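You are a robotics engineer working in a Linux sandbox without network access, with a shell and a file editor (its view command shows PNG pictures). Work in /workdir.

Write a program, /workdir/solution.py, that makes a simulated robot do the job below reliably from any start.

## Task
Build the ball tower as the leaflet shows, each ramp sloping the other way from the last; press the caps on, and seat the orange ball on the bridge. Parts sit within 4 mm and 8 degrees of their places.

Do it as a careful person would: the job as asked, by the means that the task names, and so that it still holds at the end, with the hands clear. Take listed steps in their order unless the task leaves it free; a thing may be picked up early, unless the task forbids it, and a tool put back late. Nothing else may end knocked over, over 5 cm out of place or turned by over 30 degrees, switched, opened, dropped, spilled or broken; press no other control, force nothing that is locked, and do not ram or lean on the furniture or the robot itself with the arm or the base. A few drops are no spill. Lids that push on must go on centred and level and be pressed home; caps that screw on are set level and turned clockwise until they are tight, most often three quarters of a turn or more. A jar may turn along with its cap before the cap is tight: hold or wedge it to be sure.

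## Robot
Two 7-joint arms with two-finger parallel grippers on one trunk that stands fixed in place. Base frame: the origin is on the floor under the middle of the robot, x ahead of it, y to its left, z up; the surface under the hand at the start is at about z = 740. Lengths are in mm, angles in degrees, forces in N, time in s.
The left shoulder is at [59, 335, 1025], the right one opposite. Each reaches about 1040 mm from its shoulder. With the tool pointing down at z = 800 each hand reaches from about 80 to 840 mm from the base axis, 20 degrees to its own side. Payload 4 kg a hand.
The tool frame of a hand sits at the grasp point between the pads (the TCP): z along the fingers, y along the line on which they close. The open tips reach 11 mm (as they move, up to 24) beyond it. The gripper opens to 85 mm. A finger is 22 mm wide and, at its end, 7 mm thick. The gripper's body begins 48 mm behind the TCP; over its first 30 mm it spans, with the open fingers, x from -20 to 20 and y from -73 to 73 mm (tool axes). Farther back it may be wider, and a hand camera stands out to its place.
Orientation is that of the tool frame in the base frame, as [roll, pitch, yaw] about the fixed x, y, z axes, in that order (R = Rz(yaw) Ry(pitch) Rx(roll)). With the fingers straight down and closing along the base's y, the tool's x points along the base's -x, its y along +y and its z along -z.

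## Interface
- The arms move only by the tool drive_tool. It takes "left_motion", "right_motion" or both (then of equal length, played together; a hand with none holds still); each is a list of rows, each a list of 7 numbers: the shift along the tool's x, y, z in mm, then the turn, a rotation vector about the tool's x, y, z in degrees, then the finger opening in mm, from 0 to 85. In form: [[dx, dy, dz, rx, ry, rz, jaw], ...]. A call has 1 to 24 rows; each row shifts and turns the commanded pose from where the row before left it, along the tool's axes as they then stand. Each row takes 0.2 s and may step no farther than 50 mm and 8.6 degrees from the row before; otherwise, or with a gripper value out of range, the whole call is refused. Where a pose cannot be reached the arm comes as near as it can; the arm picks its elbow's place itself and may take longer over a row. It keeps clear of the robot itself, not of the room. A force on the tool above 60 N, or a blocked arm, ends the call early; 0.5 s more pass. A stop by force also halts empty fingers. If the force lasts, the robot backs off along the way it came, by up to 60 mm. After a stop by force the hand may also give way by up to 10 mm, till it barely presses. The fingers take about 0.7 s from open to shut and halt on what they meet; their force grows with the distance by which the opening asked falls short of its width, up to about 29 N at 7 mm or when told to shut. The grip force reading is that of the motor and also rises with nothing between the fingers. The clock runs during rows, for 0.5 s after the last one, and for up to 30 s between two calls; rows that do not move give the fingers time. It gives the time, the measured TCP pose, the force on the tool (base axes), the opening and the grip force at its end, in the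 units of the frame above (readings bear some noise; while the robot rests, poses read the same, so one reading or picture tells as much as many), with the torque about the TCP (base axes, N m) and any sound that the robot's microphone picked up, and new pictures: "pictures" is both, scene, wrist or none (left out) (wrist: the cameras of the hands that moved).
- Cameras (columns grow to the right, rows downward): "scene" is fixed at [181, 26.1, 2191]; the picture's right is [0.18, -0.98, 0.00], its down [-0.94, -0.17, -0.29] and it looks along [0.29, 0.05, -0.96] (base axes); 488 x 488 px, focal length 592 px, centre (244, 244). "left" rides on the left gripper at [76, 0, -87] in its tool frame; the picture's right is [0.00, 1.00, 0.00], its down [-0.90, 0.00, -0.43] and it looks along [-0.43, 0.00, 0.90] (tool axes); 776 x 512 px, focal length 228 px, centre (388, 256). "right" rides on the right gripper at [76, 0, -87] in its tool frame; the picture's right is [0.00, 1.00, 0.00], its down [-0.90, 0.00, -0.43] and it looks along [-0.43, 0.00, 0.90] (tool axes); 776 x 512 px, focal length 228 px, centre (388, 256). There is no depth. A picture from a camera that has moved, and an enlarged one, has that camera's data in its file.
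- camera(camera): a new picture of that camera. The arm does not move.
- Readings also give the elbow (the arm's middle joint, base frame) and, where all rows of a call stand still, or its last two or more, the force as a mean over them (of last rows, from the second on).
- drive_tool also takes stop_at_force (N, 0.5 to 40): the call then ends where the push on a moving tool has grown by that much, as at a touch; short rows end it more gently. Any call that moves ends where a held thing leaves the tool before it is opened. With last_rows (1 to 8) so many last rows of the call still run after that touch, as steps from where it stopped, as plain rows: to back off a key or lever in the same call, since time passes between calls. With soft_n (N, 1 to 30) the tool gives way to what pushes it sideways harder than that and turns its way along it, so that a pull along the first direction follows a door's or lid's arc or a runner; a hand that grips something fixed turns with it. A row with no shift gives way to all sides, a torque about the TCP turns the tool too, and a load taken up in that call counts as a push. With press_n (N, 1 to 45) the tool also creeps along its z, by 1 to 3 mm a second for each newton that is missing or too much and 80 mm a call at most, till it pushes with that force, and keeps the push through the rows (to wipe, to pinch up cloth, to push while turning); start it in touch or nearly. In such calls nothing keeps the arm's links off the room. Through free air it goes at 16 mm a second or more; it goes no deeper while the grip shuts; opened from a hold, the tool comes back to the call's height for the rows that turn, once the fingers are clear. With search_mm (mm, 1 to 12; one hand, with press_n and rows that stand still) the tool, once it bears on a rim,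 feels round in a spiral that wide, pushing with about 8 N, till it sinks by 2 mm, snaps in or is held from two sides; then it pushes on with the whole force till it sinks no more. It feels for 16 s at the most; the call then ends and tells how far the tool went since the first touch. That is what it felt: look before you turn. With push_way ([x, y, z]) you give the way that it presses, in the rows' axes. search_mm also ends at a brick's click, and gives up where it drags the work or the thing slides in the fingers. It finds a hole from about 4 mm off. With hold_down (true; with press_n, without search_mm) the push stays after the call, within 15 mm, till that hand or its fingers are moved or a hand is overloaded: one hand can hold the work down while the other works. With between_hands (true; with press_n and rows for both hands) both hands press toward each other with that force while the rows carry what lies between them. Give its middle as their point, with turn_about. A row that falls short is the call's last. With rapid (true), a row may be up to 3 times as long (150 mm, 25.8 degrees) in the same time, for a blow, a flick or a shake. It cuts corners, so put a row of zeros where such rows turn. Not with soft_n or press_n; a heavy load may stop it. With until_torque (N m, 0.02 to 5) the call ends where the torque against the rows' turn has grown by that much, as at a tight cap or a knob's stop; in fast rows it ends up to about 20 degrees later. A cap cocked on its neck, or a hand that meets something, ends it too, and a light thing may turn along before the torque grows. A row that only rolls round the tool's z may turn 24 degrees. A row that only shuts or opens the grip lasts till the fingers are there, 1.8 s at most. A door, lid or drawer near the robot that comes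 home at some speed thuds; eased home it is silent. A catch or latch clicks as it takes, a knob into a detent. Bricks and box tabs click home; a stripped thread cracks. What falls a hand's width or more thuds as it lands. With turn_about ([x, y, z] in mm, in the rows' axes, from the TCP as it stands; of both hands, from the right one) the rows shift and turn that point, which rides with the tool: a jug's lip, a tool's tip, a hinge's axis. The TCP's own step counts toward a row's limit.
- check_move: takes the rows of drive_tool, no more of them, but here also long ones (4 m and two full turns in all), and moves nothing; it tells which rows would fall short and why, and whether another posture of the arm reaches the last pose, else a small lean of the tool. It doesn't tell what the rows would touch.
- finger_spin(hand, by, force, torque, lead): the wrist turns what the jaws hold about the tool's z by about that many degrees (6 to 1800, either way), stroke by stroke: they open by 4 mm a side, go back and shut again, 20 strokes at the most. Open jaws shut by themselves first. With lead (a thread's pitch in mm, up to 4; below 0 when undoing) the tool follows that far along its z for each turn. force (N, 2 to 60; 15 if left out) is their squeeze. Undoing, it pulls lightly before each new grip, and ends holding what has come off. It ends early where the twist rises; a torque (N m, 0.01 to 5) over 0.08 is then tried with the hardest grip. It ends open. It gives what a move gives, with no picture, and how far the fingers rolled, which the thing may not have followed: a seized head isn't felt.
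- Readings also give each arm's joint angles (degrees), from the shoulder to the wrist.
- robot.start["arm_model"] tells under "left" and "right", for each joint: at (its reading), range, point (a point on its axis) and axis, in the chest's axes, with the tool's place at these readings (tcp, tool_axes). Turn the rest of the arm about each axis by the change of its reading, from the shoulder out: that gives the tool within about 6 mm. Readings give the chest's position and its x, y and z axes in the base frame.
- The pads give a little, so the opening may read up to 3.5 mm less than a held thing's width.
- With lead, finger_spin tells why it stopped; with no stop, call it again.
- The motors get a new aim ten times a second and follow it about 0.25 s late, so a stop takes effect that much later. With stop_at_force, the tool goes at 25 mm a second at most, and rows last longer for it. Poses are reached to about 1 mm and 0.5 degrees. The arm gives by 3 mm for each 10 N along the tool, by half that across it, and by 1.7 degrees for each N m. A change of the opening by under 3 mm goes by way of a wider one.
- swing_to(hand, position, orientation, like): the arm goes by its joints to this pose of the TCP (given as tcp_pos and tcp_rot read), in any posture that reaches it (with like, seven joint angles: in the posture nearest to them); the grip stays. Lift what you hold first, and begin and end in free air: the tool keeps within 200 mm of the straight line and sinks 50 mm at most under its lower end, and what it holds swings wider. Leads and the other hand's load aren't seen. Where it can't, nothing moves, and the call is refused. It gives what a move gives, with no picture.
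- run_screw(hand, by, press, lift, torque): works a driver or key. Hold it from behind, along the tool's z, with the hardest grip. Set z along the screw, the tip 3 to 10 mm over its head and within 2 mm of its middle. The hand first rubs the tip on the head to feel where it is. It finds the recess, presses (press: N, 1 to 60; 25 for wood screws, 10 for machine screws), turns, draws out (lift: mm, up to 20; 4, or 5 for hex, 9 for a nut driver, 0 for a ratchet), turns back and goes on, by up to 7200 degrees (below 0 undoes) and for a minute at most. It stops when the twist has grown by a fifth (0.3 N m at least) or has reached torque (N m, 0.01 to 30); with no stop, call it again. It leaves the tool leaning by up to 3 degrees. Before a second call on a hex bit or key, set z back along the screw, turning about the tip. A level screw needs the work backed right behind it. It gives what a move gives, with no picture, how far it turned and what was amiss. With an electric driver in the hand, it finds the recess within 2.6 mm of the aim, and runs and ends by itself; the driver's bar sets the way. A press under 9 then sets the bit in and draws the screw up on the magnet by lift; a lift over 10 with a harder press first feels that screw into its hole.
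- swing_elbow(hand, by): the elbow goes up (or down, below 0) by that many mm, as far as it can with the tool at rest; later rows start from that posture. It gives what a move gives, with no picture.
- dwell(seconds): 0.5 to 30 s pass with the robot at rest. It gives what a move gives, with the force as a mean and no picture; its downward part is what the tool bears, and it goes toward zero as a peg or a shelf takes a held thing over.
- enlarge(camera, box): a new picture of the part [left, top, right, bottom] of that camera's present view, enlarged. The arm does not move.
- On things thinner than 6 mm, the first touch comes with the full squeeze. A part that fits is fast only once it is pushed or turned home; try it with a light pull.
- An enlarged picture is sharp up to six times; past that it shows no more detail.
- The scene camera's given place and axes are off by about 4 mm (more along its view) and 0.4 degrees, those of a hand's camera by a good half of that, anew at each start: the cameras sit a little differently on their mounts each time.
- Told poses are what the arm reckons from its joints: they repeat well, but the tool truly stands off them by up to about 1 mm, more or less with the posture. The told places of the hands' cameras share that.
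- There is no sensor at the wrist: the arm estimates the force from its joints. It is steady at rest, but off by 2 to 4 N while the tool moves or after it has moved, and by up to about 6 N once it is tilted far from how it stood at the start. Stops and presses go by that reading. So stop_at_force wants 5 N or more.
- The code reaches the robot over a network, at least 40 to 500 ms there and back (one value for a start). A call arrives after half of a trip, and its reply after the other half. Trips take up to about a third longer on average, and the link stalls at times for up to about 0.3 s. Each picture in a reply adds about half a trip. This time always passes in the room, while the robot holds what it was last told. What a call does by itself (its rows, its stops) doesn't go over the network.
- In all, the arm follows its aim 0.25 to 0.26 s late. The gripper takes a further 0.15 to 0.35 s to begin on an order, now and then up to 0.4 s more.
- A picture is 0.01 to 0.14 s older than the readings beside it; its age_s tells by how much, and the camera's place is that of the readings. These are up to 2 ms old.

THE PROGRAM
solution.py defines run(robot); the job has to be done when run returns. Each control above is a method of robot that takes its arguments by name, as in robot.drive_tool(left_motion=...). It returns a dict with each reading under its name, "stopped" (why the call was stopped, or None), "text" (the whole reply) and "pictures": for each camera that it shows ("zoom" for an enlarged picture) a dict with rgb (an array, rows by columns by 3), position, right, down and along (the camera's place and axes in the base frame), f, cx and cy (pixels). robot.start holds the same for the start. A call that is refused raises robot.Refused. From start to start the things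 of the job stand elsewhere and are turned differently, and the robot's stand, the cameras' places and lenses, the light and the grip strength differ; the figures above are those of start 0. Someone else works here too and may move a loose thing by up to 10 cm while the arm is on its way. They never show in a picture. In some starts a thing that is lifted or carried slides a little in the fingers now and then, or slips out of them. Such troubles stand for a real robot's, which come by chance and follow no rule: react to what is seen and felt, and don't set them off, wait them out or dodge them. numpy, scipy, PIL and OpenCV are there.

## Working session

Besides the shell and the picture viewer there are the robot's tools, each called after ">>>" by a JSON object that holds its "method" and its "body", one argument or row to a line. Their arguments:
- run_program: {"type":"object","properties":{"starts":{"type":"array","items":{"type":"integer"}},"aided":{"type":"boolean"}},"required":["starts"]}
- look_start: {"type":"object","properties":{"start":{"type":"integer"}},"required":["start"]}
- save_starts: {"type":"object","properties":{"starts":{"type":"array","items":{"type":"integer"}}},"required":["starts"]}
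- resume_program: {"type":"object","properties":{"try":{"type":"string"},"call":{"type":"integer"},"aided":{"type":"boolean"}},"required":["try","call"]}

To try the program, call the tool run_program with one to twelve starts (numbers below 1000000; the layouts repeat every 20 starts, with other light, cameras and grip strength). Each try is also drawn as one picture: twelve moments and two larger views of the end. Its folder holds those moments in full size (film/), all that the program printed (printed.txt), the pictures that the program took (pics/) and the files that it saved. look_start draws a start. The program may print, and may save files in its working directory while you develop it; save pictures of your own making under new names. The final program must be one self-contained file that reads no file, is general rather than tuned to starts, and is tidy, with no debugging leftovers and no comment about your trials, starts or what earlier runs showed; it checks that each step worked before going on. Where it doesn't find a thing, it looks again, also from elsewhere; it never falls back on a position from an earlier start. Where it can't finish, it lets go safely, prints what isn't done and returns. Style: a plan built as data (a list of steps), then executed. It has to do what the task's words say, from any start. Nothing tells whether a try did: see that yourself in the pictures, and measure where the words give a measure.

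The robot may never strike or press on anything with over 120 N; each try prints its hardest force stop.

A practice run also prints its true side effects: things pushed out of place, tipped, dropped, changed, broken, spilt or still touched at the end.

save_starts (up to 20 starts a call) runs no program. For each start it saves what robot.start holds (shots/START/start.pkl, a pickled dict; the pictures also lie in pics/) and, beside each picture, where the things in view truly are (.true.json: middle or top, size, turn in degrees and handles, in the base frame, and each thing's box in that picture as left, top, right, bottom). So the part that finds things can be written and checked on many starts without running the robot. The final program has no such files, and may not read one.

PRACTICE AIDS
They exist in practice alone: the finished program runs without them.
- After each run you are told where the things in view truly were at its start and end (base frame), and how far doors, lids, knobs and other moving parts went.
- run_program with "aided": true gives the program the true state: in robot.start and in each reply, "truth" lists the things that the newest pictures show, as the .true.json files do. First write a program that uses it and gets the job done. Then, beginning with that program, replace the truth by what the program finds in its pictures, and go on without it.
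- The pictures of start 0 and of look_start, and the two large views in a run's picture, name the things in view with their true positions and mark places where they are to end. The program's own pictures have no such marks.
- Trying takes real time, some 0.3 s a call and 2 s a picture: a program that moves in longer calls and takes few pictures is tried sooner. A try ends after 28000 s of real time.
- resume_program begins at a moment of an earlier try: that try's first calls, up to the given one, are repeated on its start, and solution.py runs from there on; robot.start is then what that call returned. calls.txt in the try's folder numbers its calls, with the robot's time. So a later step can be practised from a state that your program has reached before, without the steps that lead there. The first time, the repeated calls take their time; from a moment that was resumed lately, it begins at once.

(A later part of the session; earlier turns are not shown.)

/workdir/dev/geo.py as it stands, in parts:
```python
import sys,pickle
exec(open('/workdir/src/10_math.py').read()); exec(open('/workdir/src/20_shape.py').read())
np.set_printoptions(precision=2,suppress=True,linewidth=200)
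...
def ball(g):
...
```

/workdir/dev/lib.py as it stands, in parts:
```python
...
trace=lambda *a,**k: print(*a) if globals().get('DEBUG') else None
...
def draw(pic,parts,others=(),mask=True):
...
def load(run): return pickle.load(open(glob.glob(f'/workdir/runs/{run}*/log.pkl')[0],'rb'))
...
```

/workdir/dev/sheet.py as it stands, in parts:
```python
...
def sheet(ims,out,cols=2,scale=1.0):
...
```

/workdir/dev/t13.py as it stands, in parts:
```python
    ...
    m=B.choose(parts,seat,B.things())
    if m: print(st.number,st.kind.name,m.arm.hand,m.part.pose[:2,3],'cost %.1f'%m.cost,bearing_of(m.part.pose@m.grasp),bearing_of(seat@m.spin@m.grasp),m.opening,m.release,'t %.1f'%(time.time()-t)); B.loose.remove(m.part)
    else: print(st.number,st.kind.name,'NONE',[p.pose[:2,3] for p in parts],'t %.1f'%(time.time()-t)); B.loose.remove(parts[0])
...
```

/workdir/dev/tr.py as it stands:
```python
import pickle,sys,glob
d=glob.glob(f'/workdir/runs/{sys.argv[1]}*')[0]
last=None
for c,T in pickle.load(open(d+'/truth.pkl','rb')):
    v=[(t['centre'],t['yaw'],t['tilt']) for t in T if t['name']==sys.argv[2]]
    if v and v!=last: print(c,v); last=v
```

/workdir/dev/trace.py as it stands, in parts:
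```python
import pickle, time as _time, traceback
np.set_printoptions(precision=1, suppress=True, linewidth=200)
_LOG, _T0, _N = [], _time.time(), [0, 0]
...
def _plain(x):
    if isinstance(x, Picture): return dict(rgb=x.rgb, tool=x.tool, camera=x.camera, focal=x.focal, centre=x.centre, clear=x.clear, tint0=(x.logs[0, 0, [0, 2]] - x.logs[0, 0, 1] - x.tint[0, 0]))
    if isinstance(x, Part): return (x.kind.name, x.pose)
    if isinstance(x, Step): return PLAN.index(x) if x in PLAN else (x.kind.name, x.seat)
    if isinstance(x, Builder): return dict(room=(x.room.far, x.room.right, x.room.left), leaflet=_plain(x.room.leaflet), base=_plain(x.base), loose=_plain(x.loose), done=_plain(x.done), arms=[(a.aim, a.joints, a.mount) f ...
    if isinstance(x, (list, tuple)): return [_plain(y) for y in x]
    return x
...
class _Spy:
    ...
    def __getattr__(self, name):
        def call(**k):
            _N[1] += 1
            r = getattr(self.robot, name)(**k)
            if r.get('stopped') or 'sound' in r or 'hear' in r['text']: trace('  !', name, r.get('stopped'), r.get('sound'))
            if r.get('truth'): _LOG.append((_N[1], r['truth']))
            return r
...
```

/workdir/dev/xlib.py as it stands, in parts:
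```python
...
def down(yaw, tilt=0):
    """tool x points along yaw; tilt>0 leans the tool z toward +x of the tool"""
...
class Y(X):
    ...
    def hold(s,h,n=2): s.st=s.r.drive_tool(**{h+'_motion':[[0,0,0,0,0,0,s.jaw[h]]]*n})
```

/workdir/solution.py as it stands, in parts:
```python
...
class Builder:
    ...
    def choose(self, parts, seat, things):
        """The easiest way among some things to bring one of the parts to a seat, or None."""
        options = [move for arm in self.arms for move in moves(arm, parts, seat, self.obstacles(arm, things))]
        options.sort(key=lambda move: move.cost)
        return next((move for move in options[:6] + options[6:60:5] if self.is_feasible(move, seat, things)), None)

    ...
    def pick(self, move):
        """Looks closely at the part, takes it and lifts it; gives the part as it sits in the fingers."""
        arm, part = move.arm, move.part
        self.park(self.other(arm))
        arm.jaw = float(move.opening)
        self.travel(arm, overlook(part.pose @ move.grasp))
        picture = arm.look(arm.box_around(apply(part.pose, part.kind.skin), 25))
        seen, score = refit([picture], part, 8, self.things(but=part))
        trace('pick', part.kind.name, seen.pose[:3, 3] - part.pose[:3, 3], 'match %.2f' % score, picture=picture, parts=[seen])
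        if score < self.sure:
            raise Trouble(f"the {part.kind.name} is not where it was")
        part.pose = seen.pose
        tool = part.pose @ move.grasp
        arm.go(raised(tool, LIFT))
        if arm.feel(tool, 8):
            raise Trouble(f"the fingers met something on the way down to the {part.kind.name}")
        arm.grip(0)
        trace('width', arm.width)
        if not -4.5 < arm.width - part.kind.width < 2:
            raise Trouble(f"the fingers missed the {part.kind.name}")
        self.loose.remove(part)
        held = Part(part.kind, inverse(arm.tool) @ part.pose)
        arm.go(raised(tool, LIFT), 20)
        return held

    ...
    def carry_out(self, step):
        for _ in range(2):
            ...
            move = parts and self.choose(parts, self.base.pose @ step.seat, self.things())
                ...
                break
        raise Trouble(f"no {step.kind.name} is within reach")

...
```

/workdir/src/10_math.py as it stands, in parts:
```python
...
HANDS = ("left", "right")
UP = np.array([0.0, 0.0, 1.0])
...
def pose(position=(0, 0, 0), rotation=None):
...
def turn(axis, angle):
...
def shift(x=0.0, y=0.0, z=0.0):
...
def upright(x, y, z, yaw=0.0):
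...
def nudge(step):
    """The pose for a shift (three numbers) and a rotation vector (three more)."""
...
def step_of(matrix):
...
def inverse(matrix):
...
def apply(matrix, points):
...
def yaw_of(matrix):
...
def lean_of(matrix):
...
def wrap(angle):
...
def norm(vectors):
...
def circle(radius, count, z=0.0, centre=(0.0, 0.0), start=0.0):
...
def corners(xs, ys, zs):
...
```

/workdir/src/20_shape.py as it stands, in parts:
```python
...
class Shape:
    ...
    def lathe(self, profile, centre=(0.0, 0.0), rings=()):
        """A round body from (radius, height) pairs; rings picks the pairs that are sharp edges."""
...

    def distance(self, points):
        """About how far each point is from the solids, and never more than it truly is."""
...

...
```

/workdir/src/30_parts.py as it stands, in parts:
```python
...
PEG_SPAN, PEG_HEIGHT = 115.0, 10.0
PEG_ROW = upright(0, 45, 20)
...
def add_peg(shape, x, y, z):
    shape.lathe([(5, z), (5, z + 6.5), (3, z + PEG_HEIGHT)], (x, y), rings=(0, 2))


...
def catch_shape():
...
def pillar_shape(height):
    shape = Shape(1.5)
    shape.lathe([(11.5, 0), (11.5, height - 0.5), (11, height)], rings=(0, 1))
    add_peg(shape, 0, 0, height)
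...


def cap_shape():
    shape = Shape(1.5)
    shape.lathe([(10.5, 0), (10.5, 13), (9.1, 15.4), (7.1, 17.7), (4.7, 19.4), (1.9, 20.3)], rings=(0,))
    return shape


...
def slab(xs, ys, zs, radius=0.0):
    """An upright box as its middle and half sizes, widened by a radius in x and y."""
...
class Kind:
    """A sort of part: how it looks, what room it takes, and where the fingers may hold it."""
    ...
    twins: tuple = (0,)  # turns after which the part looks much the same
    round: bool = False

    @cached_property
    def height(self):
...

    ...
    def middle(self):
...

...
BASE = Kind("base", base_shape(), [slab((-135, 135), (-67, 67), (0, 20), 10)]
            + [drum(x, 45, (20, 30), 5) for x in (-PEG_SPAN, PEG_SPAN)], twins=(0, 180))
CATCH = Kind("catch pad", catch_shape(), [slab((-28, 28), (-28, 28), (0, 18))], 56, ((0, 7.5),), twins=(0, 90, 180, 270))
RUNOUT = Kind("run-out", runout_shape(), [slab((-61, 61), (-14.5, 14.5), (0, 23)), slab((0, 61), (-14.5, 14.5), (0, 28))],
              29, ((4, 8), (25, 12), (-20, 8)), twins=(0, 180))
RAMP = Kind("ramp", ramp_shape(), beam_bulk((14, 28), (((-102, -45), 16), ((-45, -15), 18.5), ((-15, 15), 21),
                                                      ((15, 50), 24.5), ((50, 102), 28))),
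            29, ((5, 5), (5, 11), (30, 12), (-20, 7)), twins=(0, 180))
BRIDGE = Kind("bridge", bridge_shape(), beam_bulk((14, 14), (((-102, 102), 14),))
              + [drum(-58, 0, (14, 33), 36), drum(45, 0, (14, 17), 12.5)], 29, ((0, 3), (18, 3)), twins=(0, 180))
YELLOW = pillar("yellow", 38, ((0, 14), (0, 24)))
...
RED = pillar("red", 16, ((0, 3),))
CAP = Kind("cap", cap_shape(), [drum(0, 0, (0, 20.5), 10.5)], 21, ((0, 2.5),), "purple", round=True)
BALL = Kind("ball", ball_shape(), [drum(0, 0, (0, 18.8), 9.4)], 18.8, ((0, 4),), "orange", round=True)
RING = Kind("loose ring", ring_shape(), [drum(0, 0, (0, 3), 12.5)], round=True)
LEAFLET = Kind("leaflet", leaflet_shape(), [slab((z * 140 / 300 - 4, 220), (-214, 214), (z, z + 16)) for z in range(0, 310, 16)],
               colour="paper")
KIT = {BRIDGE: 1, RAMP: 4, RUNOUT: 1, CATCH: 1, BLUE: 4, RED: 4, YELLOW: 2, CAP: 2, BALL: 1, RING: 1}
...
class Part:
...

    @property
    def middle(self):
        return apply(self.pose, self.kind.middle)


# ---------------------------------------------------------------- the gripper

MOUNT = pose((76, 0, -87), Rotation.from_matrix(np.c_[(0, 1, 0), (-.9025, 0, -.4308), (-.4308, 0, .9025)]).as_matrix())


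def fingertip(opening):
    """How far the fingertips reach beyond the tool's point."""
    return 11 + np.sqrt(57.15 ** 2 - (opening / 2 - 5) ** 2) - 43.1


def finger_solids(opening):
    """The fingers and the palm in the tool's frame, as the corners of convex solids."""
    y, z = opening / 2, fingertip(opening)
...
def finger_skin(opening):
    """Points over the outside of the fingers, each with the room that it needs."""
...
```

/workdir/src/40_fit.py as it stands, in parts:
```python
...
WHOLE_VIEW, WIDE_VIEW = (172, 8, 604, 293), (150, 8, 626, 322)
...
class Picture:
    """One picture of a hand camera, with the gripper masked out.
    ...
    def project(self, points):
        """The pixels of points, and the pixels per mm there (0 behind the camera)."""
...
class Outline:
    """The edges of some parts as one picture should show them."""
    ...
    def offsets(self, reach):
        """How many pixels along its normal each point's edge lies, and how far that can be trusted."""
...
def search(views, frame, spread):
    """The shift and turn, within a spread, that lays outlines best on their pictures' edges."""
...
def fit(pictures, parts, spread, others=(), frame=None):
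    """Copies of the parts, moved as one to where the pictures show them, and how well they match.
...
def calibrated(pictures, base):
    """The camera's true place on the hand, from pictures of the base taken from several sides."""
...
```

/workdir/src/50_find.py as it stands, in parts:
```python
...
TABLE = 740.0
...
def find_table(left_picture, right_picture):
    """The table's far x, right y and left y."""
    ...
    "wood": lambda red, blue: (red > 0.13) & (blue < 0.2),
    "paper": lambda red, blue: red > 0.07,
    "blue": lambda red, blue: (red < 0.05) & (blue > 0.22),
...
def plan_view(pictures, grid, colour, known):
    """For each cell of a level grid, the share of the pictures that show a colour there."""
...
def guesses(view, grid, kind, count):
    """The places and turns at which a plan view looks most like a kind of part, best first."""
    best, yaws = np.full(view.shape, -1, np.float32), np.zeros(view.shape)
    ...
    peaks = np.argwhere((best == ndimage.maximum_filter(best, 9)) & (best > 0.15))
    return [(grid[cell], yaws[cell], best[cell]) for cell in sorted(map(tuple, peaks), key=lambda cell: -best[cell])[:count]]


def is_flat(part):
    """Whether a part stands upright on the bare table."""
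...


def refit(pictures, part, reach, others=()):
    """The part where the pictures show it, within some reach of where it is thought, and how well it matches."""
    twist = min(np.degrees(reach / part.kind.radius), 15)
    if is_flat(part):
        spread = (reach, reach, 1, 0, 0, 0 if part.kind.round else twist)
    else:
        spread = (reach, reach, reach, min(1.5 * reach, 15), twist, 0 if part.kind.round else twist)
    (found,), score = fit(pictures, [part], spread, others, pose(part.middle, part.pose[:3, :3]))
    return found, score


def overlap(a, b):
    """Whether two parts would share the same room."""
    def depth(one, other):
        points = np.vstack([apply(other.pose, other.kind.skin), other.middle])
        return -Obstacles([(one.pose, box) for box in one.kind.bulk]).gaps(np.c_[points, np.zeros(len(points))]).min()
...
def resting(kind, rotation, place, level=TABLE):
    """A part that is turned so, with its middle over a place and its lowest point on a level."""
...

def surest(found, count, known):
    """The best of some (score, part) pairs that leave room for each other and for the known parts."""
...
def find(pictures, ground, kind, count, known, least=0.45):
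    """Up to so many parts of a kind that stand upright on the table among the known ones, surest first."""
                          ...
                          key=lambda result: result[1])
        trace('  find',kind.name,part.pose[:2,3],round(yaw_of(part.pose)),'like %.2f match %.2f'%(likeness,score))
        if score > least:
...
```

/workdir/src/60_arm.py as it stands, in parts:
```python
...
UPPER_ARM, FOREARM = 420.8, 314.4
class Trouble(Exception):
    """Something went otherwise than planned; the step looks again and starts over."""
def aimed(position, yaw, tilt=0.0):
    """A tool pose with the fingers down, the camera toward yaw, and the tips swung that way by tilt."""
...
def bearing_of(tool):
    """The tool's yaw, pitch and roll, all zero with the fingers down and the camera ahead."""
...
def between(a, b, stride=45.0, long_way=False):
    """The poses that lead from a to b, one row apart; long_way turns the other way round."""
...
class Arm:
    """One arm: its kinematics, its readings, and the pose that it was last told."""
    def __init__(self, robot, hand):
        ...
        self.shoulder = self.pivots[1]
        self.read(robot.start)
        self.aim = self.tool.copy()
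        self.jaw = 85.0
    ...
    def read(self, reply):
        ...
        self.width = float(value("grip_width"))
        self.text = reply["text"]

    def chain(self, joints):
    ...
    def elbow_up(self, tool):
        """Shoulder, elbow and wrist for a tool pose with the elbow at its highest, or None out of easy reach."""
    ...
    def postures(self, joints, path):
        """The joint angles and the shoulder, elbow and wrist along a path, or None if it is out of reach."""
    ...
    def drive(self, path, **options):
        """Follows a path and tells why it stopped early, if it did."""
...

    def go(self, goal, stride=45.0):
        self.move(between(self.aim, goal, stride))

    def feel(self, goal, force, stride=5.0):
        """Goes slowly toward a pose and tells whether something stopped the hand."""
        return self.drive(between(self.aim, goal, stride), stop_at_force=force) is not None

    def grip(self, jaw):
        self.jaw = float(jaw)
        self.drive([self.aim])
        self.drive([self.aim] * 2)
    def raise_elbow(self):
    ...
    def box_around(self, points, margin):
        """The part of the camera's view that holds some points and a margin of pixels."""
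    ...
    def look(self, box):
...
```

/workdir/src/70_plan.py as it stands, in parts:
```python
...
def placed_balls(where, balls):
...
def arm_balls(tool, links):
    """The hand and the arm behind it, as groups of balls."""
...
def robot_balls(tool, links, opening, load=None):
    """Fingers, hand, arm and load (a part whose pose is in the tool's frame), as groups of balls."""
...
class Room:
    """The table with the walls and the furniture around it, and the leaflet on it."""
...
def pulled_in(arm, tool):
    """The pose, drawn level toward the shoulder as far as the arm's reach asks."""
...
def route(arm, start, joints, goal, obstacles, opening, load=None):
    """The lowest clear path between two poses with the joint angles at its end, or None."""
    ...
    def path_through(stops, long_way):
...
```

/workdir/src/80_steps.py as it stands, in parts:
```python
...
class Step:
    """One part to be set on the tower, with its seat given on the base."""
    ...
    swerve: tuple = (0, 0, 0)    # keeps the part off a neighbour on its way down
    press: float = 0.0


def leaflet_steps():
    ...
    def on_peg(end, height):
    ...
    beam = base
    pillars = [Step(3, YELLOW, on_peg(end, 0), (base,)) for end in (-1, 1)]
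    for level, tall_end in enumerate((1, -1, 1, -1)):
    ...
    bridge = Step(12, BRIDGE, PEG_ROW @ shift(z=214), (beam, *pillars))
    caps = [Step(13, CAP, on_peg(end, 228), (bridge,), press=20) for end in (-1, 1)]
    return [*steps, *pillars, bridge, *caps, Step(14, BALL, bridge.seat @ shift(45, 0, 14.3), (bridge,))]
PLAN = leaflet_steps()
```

View /workdir/v/a.png

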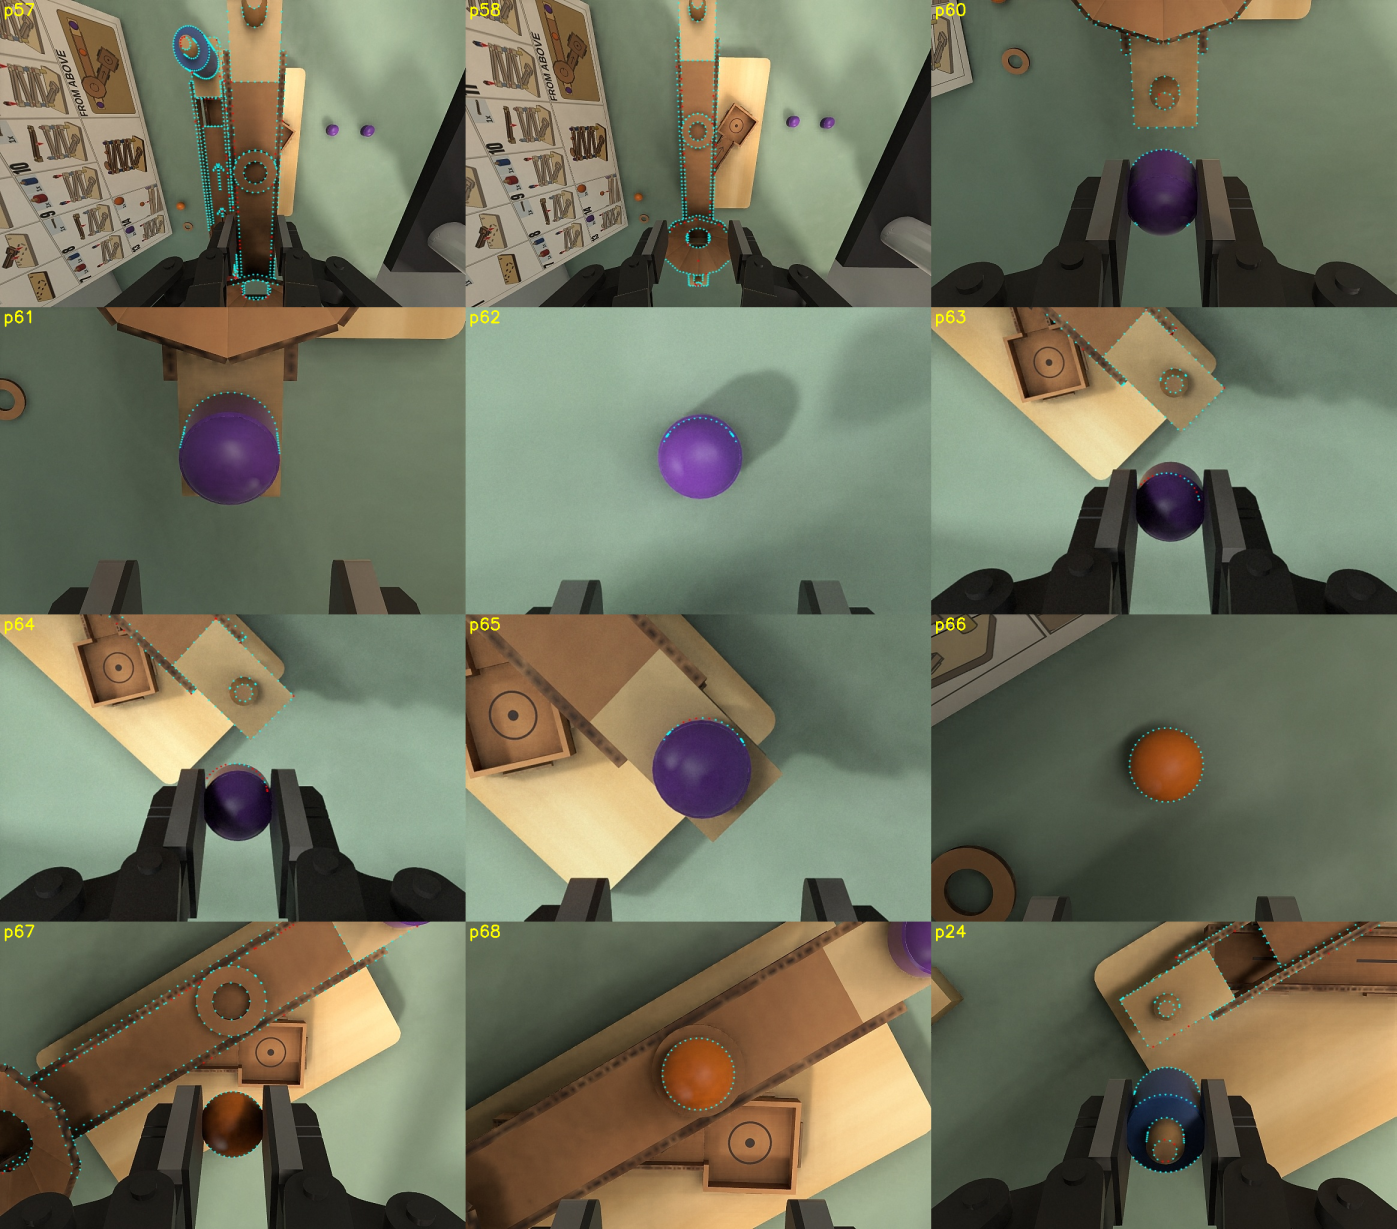

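```bash
cd /workdir; ls runs/014_start141/pics | sed -n 25,40p; cat runs/014_start141/pics/$(ls runs/014_start141/pics | grep json | sed -n 20p); python3 - <<'E'
s=open('src/30_parts.py').read()
s=s.replace('''    shape.lathe([(10.5, 0), (10.5, 13), (9.1, 15.4), (7.1, 17.7), (4.7, 19.4), (1.9, 20.3)], rings=(0,))
''','''    shape.lathe([(10.5, 0), (10.5, 13)], rings=(0, 1))
    shape.ball(10.3, (0, 0, 10.2))
''')
open('src/30_parts.py','w').write(s)
E
```

```text
033_zoom.json
033_zoom.png
037_zoom.json
037_zoom.png
040_zoom.json
040_zoom.png
044_zoom.json
044_zoom.png
048_zoom.json
048_zoom.png
052_zoom.json
052_zoom.png
061_zoom.json
061_zoom.png
070_zoom.json
070_zoom.png
{"position": [540.7, 92.1, 942.9], "right": [0.8511, -0.5251, -0.0064], "down": [-0.5156, -0.8379, 0.1795], "along": [-0.0995, -0.1495, -0.9837], "f": 930.5, "cx": 404.3, "cy": 319.3, "age_s": 0.044}
```

```bash
cd /workdir; cat >> dev/lib.py <<'E'

import json,re
KINDS={k.name:k for k in [*KIT,BASE,LEAFLET]}
def pic_at(d,c,mount,opening):
    j=json.load(open(f'{d}/pics/{c:03d}_zoom.json')); j['rgb']=cv2.imread(f'{d}/pics/{c:03d}_zoom.png')[...,::-1]
    return Picture(j,mount,opening)
def picks(run):
    for d in sorted(glob.glob(f'/workdir/runs/{run}*')):
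        M={}
        for l in open(d+'/trace.txt'):
            m=re.search(r'calib (\w+) \d \[(.*?)\]',l)
            if m: M[m[1]]=MOUNT@nudge(np.array(m[2].split(),float))
            m=re.search(r'STEP \d+ (.*) (left|right) \[(.*?)\]',l)
            if m: kind,hand,xy=KINDS[m[1]],m[2],np.array(m[3].split(),float)
            m=re.search(r' c(\d+) pick .*\[(.*?)\] match',l)
            if m: yield d,kind,Part(kind,upright(*(xy+np.array(m[2].split(),float)[:2]),TABLE)),(int(m[1]),M[hand],39)
E
cat > dev/t15.py <<'E'
exec(open('/workdir/dev/lib.py').read())
R={};ims=[]
for d,kind,part,a in picks('014'):
    if not kind.round: continue
    p=pic_at(d,*a); part,m=refit([p],part,4)
    (q,),m2=fit([p],[part],(6,6,6,0,0,0))
    o=Outline(p,[part],[]); off,tr=o.offsets(3); loc=apply(inverse(part.pose),o.points)
    out=p.project(o.points+0.1*np.c_[loc[:,:2]/norm(loc[:,:2]).clip(1e-6)[:,None],0*off])[0]-o.pixels
    rate=(out*o.normals).sum(1)/0.1
    for l,r,f,t in zip(loc,rate,off,tr):
        if t>.5 and abs(r)>1.5:
            z=round(l[2],1); key=(kind.name,round(float(norm(l[:2])),1),z if z in (0,13,15.5,29.5,37.5,16,30,38,26,40,48) else 'side', 'front' if l[:2]@(p.camera[:2,3]-part.pose[:2,3])>0 else 'back')
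            if key[2]!='side' or key[1] in (11.5,5,10.5): R.setdefault(key,[]).append(f/r)
    R.setdefault((kind.name,'dz'),[]).append(q.pose[2,3]-TABLE); R.setdefault((kind.name,'match'),[]).append(m)
    if kind is CAP and len(ims)<4 or kind is RED and len(ims)<2: ims.append(draw(p,[part])[60:460,180:600])
for k in sorted(R,key=str): print(k,len(R[k]),'%.2f sd %.2f'%(np.median(R[k]),np.std(R[k])))
sheet(ims,'/workdir/v/a.png',cols=4,scale=.8)
E
python3 dev/t15.py
```

```text
Traceback (most recent call last):
  File "/workdir/dev/t15.py", line 7, in <module>
    o=Outline(p,[part],[]); off,tr=o.offsets(3); loc=apply(inverse(part.pose),o.points)
                                   ~~~~~~~~~^^^
  File "/workdir/src/40_fit.py", line 129, in offsets
    profiles = sum(cv2.remap(self.picture.channels, np.float32(lines + aside * self.along[:, None]), None,
               ~~~^^^^^^^^^^^^^^^^^^^^^^^^^^^^^^^^^^^^^^^^^^^^^^^^^^^^^^^^^^^^^^^^^^^^^^^^^^^^^^^^^^^^^^^^
  File "/workdir/src/40_fit.py", line 129, in <genexpr>
    profiles = sum(cv2.remap(self.picture.channels, np.float32(lines + aside * self.along[:, None]), None,
                   ~~~~~~~~~^^^^^^^^^^^^^^^^^^^^^^^^^^^^^^^^^^^^^^^^^^^^^^^^^^^^^^^^^^^^^^^^^^^^^^^^^^^^^^
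cv2.error: OpenCV(4.12.0) /io/opencv/modules/imgproc/src/imgwarp.cpp:1703: error: (-215:Assertion failed) !_map1.empty() in function 'remap'
```

View /workdir/v/a.png

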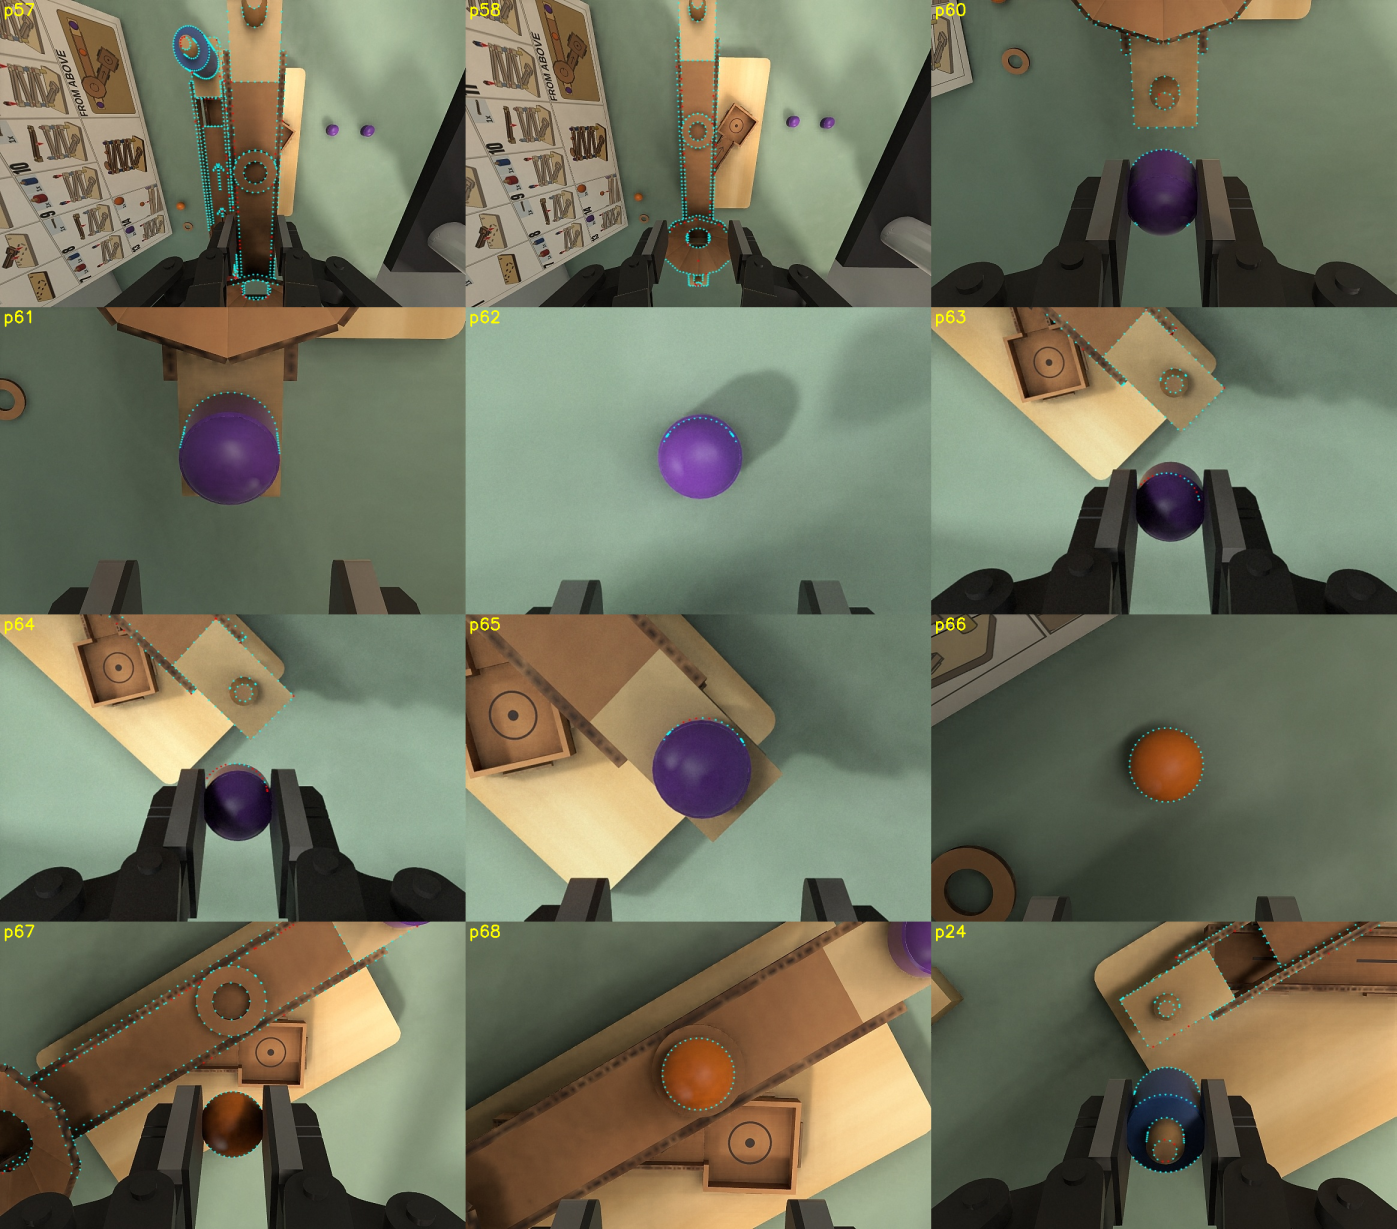

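```bash
cd /workdir; python3 - <<'E'
s=open('dev/lib.py').read()
s=s.replace("""    j=json.load(open(f'{d}/pics/{c:03d}_zoom.json')); j['rgb']=cv2.imread(f'{d}/pics/{c:03d}_zoom.png')[...,::-1]
""","""    calls=[int(l.split()[0]) for l in open(d+'/calls.txt') if 'enlarge' in l]
    f=sorted(glob.glob(d+'/pics/*_zoom.png'),key=lambda f:int(f.split('/')[-1].split('_')[0]))[calls.index(c)]
    j=json.load(open(f[:-3]+'json')); j['rgb']=cv2.imread(f)[...,::-1]
""")
open('dev/lib.py','w').write(s)
E
grep -c enlarge runs/014_start141/calls.txt; ls runs/014_start141/pics/*zoom.png | wc -l; python3 dev/t15.py
```

```text
74
74
('ball', 'dz') 6 -0.04 sd 0.61
('ball', 'match') 6 1.00 sd 0.01
('blue pillar', 'dz') 20 -0.91 sd 0.42
('blue pillar', 'match') 20 0.98 sd 0.02
('blue pillar', 11.5, 'side', 'front') 756 -0.02 sd 0.09
('blue pillar', 11.5, np.float64(0.0), 'back') 1 0.30 sd 0.00
('blue pillar', 11.5, np.float64(0.0), 'front') 413 -0.10 sd 0.12
('blue pillar', 11.5, np.float64(15.5), 'front') 40 -0.01 sd 0.04
('blue pillar', 11.5, np.float64(29.5), 'back') 480 -0.05 sd 0.04
('blue pillar', 11.5, np.float64(29.5), 'front') 480 -0.01 sd 0.04
('blue pillar', 3.0, np.float64(40.0), 'back') 116 0.03 sd 0.06
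('blue pillar', 3.0, np.float64(40.0), 'front') 112 0.00 sd 0.05
('blue pillar', 5.0, 'side', 'front') 200 0.10 sd 0.05
('blue pillar', 5.0, np.float64(30.0), 'back') 11 0.19 sd 0.07
('blue pillar', 5.0, np.float64(30.0), 'front') 208 0.03 sd 0.07
('cap', 'dz') 12 -0.23 sd 0.40
('cap', 'match') 12 0.94 sd 0.03
('cap', 10.5, 'side', 'front') 211 -0.02 sd 0.09
('cap', 10.5, np.float64(0.0), 'back') 1 -0.06 sd 0.00
('cap', 10.5, np.float64(0.0), 'front') 218 -0.03 sd 0.15
('cap', 10.5, np.float64(13.0), 'back') 264 -0.02 sd 0.04
('cap', 10.5, np.float64(13.0), 'front') 264 0.00 sd 0.04
('cap', 9.9, np.float64(13.0), 'back') 5 0.15 sd 0.03
('red pillar', 'dz') 20 -1.07 sd 0.47
('red pillar', 'match') 20 0.95 sd 0.02
('red pillar', 11.5, 'side', 'front') 432 -0.06 sd 0.09
('red pillar', 11.5, np.float64(-0.0), 'front') 387 -0.10 sd 0.15
('red pillar', 11.5, np.float64(0.0), 'back') 1 -0.17 sd 0.00
('red pillar', 11.5, np.float64(15.5), 'back') 480 -0.06 sd 0.06
('red pillar', 11.5, np.float64(15.5), 'front') 480 -0.02 sd 0.05
('red pillar', 3.0, np.float64(26.0), 'back') 118 0.03 sd 0.06
('red pillar', 3.0, np.float64(26.0), 'front') 127 -0.00 sd 0.05
('red pillar', 5.0, 'side', 'front') 200 0.08 sd 0.04
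('red pillar', 5.0, np.float64(16.0), 'back') 10 0.15 sd 0.07
('red pillar', 5.0, np.float64(16.0), 'front') 212 0.04 sd 0.06
('yellow pillar', 'dz') 12 -0.69 sd 0.63
('yellow pillar', 'match') 12 0.96 sd 0.05
('yellow pillar', 11.5, 'side', 'front') 599 -0.00 sd 0.09
('yellow pillar', 11.5, np.float64(0.0), 'front') 259 -0.07 sd 0.11
('yellow pillar', 11.5, np.float64(37.5), 'back') 287 -0.07 sd 0.11
('yellow pillar', 11.5, np.float64(37.5), 'front') 288 -0.01 sd 0.09
('yellow pillar', 3.0, np.float64(48.0), 'back') 71 0.03 sd 0.10
('yellow pillar', 3.0, np.float64(48.0), 'front') 72 -0.01 sd 0.06
('yellow pillar', 5.0, 'side', 'front') 100 0.08 sd 0.08
('yellow pillar', 5.0, np.float64(38.0), 'back') 4 0.16 sd 0.02
('yellow pillar', 5.0, np.float64(38.0), 'front') 126 0.04 sd 0.08
('yellow pillar', 5.0, np.float64(40.0), 'front') 17 0.09 sd 0.05
```

```bash
cd /workdir; python3 - <<'E'
s=open('src/30_parts.py').read()
s=s.replace("shape.lathe([(5, z), (5, z + 6.5), (3, z + PEG_HEIGHT)]","shape.lathe([(5.07, z), (5.07, z + 6.5), (3, z + PEG_HEIGHT)]")
s=s.replace("shape.lathe([(11.5, 0), (11.5, height - 0.5), (11, height)], rings=(0, 1))","shape.lathe([(11.43, 0), (11.46, height - 0.5), (11, height)], rings=(0, 1))")
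s=s.replace('''    round: bool = False
''','''    round: bool = False
    waist: tuple = ()    # between which heights the middle of a wooden part is solid
''')
s=s.replace('''CATCH = Kind("catch pad", catch_shape(), [slab((-28, 28), (-28, 28), (0, 18))], 56, ((0, 7.5),), twins=(0, 90, 180, 270))''',
'''CATCH = Kind("catch pad", catch_shape(), [slab((-28, 28), (-28, 28), (0, 4))]
             + [slab(*spans, (0, 18)) for wall in ((-28, -25), (25, 28)) for spans in ((wall, (-28, 28)), ((-28, 28), wall))],
             56, ((0, 7.5),), twins=(0, 90, 180, 270), waist=(0, 18))''')
s=s.replace("(-20, 8)), twins=(0, 180))","(-20, 8)), twins=(0, 180), waist=(0, 22.4))")
s=s.replace("(-20, 7)), twins=(0, 180))","(-20, 7)), twins=(0, 180), waist=(5.9, 19.9))")
s=s.replace("29, ((0, 3), (18, 3)), twins=(0, 180))","\n              29, ((0, 3), (18, 3)), twins=(0, 180), waist=(0, 14))").replace("12.5)], \n","12.5)],\n")
s=s.replace("18.8, ((0, 4),)","18.8, ((0, 3.8), (-5, 3.8))")
s=s.replace('''        return apply(self.pose, self.kind.middle)
''','''        return apply(self.pose, self.kind.middle)

    @property
    def skin(self):
        return apply(self.pose, self.kind.skin)

    @property
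    def heading(self):
        """The level direction of a wooden part's length, or that in which a round one leans."""
        return yaw_of(self.pose @ turn("z", 90)) - 90 if self.kind.round else yaw_of(self.pose)

    @property
    def fallen(self):
        return lean_of(self.pose) > 30
''')
open('src/30_parts.py','w').write(s)

s=open('src/20_shape.py').read()
a=s.index('    def distance('); b=s.index('    @property\n    def vertices')
s=s[:a]+s[b:]
open('src/20_shape.py','w').write(s)

s=open('src/50_find.py').read()
s=s.replace('''    "paper":''','''    "brown": lambda red, blue: (red > 0.25) & (red + blue > 0.08) & (blue < 0.0),
    "paper":''')
a=s.index('def is_flat'); b=s.index('def overlap')
s=s[:a]+'''def refit(pictures, part, reach, others=()):
    """The part where the pictures show it, within some reach of where it is thought, and how well it matches."""
    twist = min(np.degrees(reach / part.kind.radius), 15)
    if lean_of(part.pose) < 0.5 and abs(part.pose[2, 3] - TABLE) < 2.5:
        spread = (reach, reach, 1, 0, 0, 0 if part.kind.round else twist)
    elif part.kind.round:
        spread = (reach, reach, reach, 0, twist * (part.kind is not BALL), twist * part.fallen)
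    else:
        spread = (reach, reach, reach, min(2 * reach, 20), twist, twist)
    (found,), score = fit(pictures, [part], spread, others, upright(*part.middle, part.heading))
    return found, score


'''+s[b:]
s=s.replace("points = np.vstack([apply(other.pose, other.kind.skin), other.middle])","points = np.vstack([other.skin, other.middle])")
a=s.index('def surest')
s=s[:a]+'''def find(pictures, ground, kind, count, known, least):
    """Up to so many parts of a kind that stand upright on the table among the known ones, surest first."""
    grid = ground + UP * (0 if kind is LEAFLET else kind.middle[2])
    found, chosen = [], []
    for likeness, place, yaw in guesses(plan_view(pictures, grid, kind.colour, known), grid, kind, count + 3):
        if sum(rank > 0.9 + 0.5 * likeness for rank, _ in found) >= count:
            break
        part, score = best_fit(pictures, [resting(kind, turn("z", yaw + twin), place) for twin in kind.twins], 7, known)
        trace('  find', kind.name, part.pose[:2, 3], round(yaw_of(part.pose)), 'like %.2f match %.2f' % (likeness, score))
        if score > least:
            found.append((score + 0.5 * likeness, part))
    for _, part in sorted(found, key=lambda entry: -entry[0]):
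        if len(chosen) < count and not any(overlap(part, other) for other in chosen + known):
            chosen.append(part)
    return chosen


def hints(pictures, ground, kind, known):
    """Places and turns at which a part of a kind may have come to lie, on the table or on the tower, best first."""
    base = next(part for part in known if part.kind is BASE)
    if kind.round:
        near = norm(ground - base.middle) < 160
        over_base = ground[near.any(1)][:, near.any(0)]
        top = max(part.skin[:, 2].max() for part in known if part.kind is not LEAFLET)
        alike = [part for part in known if part.kind in (kind, LEAFLET, RING)]
        searches = [(ground + 11 * UP, kind.colour, alike)]
        searches += [(over_base + z * UP, kind.colour, alike) for z in np.arange(31, top - TABLE + 15, 10)]
    else:
        searches = [(ground + 15 * UP, "wood", known)]
        searches += [(ground + z * UP, "brown", [part for part in known if part is not base]) for z in (35, 70, 110)]
    found = [guess for grid, colour, hidden in searches
             for guess in guesses(plan_view(pictures, grid, colour, hidden), grid, kind, 3)]
    chosen = []
    for likeness, place, yaw in sorted(found, key=lambda guess: -guess[0]):
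        if likeness > 0.25 and all(norm((place - other)[:2]) > 25 for other, _ in chosen):
            trace('  hint', kind.name, place, yaw, '%.2f' % likeness)
            chosen.append((place, yaw))
    return chosen


def recognise(pictures, kind, place, yaw, known):
    """A part near a place that may lie any way round, and how well it matches."""
    if kind is BALL:
        turns = [pose()]
    elif kind.round:
        turns = [pose(), turn("y", 180)] + [turn("z", way) @ turn("y", lean) for lean in (90, 130) for way in range(0, 360, 30)]
    else:
        slope = np.degrees(10 / kind.radius)
        turns = [turn("z", yaw + twin) @ turn("y", pitch) @ turn("x", roll)
                 for twin in kind.twins for pitch in (-slope, 1, slope) for roll in (0, 90, -90, 180)]
    parts = [Part(kind, shift(*place - apply(rotation, kind.middle)) @ rotation) for rotation in turns]
    rough = sorted((refit(pictures, part, 12, known) for part in parts), key=lambda result: -result[1])
    return best_fit(pictures, [part for part, _ in rough[:5]], 5, known)


'''
s=s.replace('''def overlap(a, b)''','''def best_fit(pictures, parts, reach, others):
    return max((refit(pictures, part, reach, others) for part in parts), key=lambda result: result[1])


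def overlap(a, b)''')
s=s.replace("[(grid[cell], yaws[cell], best[cell]) for cell","[(best[cell], grid[cell], yaws[cell]) for cell")
s=s.replace("The places and turns at which a plan view looks most like a kind of part, best first.","How like a kind of part a plan view looks, where, and at which turn, for the best few places.")
open('src/50_find.py','w').write(s)

s=open('src/60_arm.py').read()
s=s.replace('''        self.text = reply["text"]
''','''        self.snaps += "snap" in reply["text"]
''')
s=s.replace('''        self.read(robot.start)
''','''        self.snaps = 0
        self.read(robot.start)
''')
s=s.replace('''    def go(self, goal, stride=45.0):
        self.move(between(self.aim, goal, stride))

    def feel(self, goal, force, stride=5.0):
        """Goes slowly toward a pose and tells whether something stopped the hand."""
        return self.drive(between(self.aim, goal, stride), stop_at_force=force) is not None

    def grip(self, jaw):
        self.jaw = float(jaw)
''','''    def path_through(self, stops, stride):
        return [tool for a, b in zip([self.aim, *stops], stops) for tool in between(a, b, stride)]

    def go(self, *stops):
        self.move(self.path_through(stops, 20))

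    def feel(self, *stops, force):
        """Goes slowly through some poses and tells whether something stopped the hand."""
        return self.drive(self.path_through(stops, 5), stop_at_force=force) is not None

    def press(self, force):
        """Pushes straight down with a force for a second."""
        self.drive([self.aim] * 5, press_n=force, push_way=[float(share) for share in -self.aim[2, :3]])
        self.aim = self.tool.copy()

    def grip(self, jaw):
        self.jaw = float(min(jaw, 85))
''')
open('src/60_arm.py','w').write(s)

s=open('src/80_steps.py').read()
s=s.replace("    press: float = 0.0\n","    hover: float = 30.0          # how high over the seat the part comes in\n    press: bool = False\n").replace("press=20","press=True").replace("on_peg(end, 0), (base,))","on_peg(end, 0), (base,), hover=44)")
open('src/80_steps.py','w').write(s)
E
cat > src/75_grasp.py <<'E'
# ---------------------------------------------------------------- choosing a grasp

TILTS = (0, 15, 30, 45, -15)
LIFT = 50.0


@dataclass
class Move:
    """How an arm takes a part and how it sets it down."""
    cost: float
    arm: Arm
    part: Part
    grasp: np.ndarray  # the tool's pose in the part's frame
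    width: float
    goal: np.ndarray   # the part's pose as it is let go
    opening: float
    release: float


def pinch(width, floor, tilt):
    """The tool's pose for pinching an upright line, with the fingertips' lowest corner at a height."""
    sine, cosine = np.sin(np.radians(tilt)), np.cos(np.radians(tilt))
    corner, tip = np.copysign(11, tilt), fingertip(width)
    ahead = corner * (cosine - max(1 - abs(tilt) / 45, 0)) - tip * sine
    return aimed((ahead, 0, floor + corner * sine + tip * cosine), 0, tilt)


def upright_grasps(kind):
    """Each way to hold a standing part: its cost, the width, and the poses that differ only by a turn."""
    for (rank, (x, floor)), tilt in itertools.product(enumerate(kind.holds), TILTS):
        cost, tool = rank + abs(tilt) / 15 + (tilt < 0), pinch(kind.width, floor, tilt)
        if kind.round:
            yield cost, kind.width, [turn("z", yaw) @ shift(x) @ tool for yaw in range(0, 360, 15)]
        else:
            yield from ((cost, kind.width, [upright(x, 0, 0, yaw) @ tool]) for yaw in (0, 180))


def fallen_grasps(part):
    """Like upright_grasps, for a part that lies on its side or on its head."""
    def grasp(cost, width, point, yaw, floor, tilt):
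        frame = upright(*apply(part.pose, point), part.heading + yaw)
        return cost + abs(tilt) / 30 + (tilt < 0), width, [inverse(part.pose) @ frame @ pinch(width, floor, tilt)]

    kind, lying = part.kind, abs(lean_of(part.pose) - 90) < 25
    for yaw, tilt in itertools.product((0, 180), TILTS):
        if kind.round:
            yield grasp(0, kind.width, (0, 0, kind.bulk[0][2] - 2), yaw, 2.5 - kind.width / 2, tilt)
            if lying:
                yield grasp(2, kind.height, (0, 0, kind.height / 2), yaw + 90, -5, tilt)
        elif abs(part.pose[2, 1]) > 0.7:
            yield grasp(0, np.ptp(kind.waist), (0, 0, np.mean(kind.waist)), yaw, kind.width / 2 - 10, tilt)
        else:
            yield grasp(0, kind.width, (0, 0, np.mean(kind.waist)), yaw, -2, tilt)
    for yaw, tilt in itertools.product((0, 180), (50, 40, -40) * kind.round):
        yield grasp(0, kind.width, (0, 0, 18 if lying else 8), yaw, 2.5 - kind.width / 2, tilt)


def raised(tool, height):
    return shift(z=height) @ tool


def overlook(tool, height=LIFT):
    """A pose above and behind a grasp, from which the camera sees what the fingers would hold."""
    yaw, pitch, _ = bearing_of(tool)
    return shift(*apply(turn("z", yaw), (-20 + 0.6 * min(pitch, 0), 0, height))) @ tool


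def seat_view(arm, tool, kind, height):
    """A pose near a seat from which the camera sees both the part in the fingers and its seat."""
    if kind.round:
        return overlook(tool, height)
    aside = tool[:2, 1] * np.sign(tool[:3, 1] @ (arm.shoulder - tool[:3, 3]))
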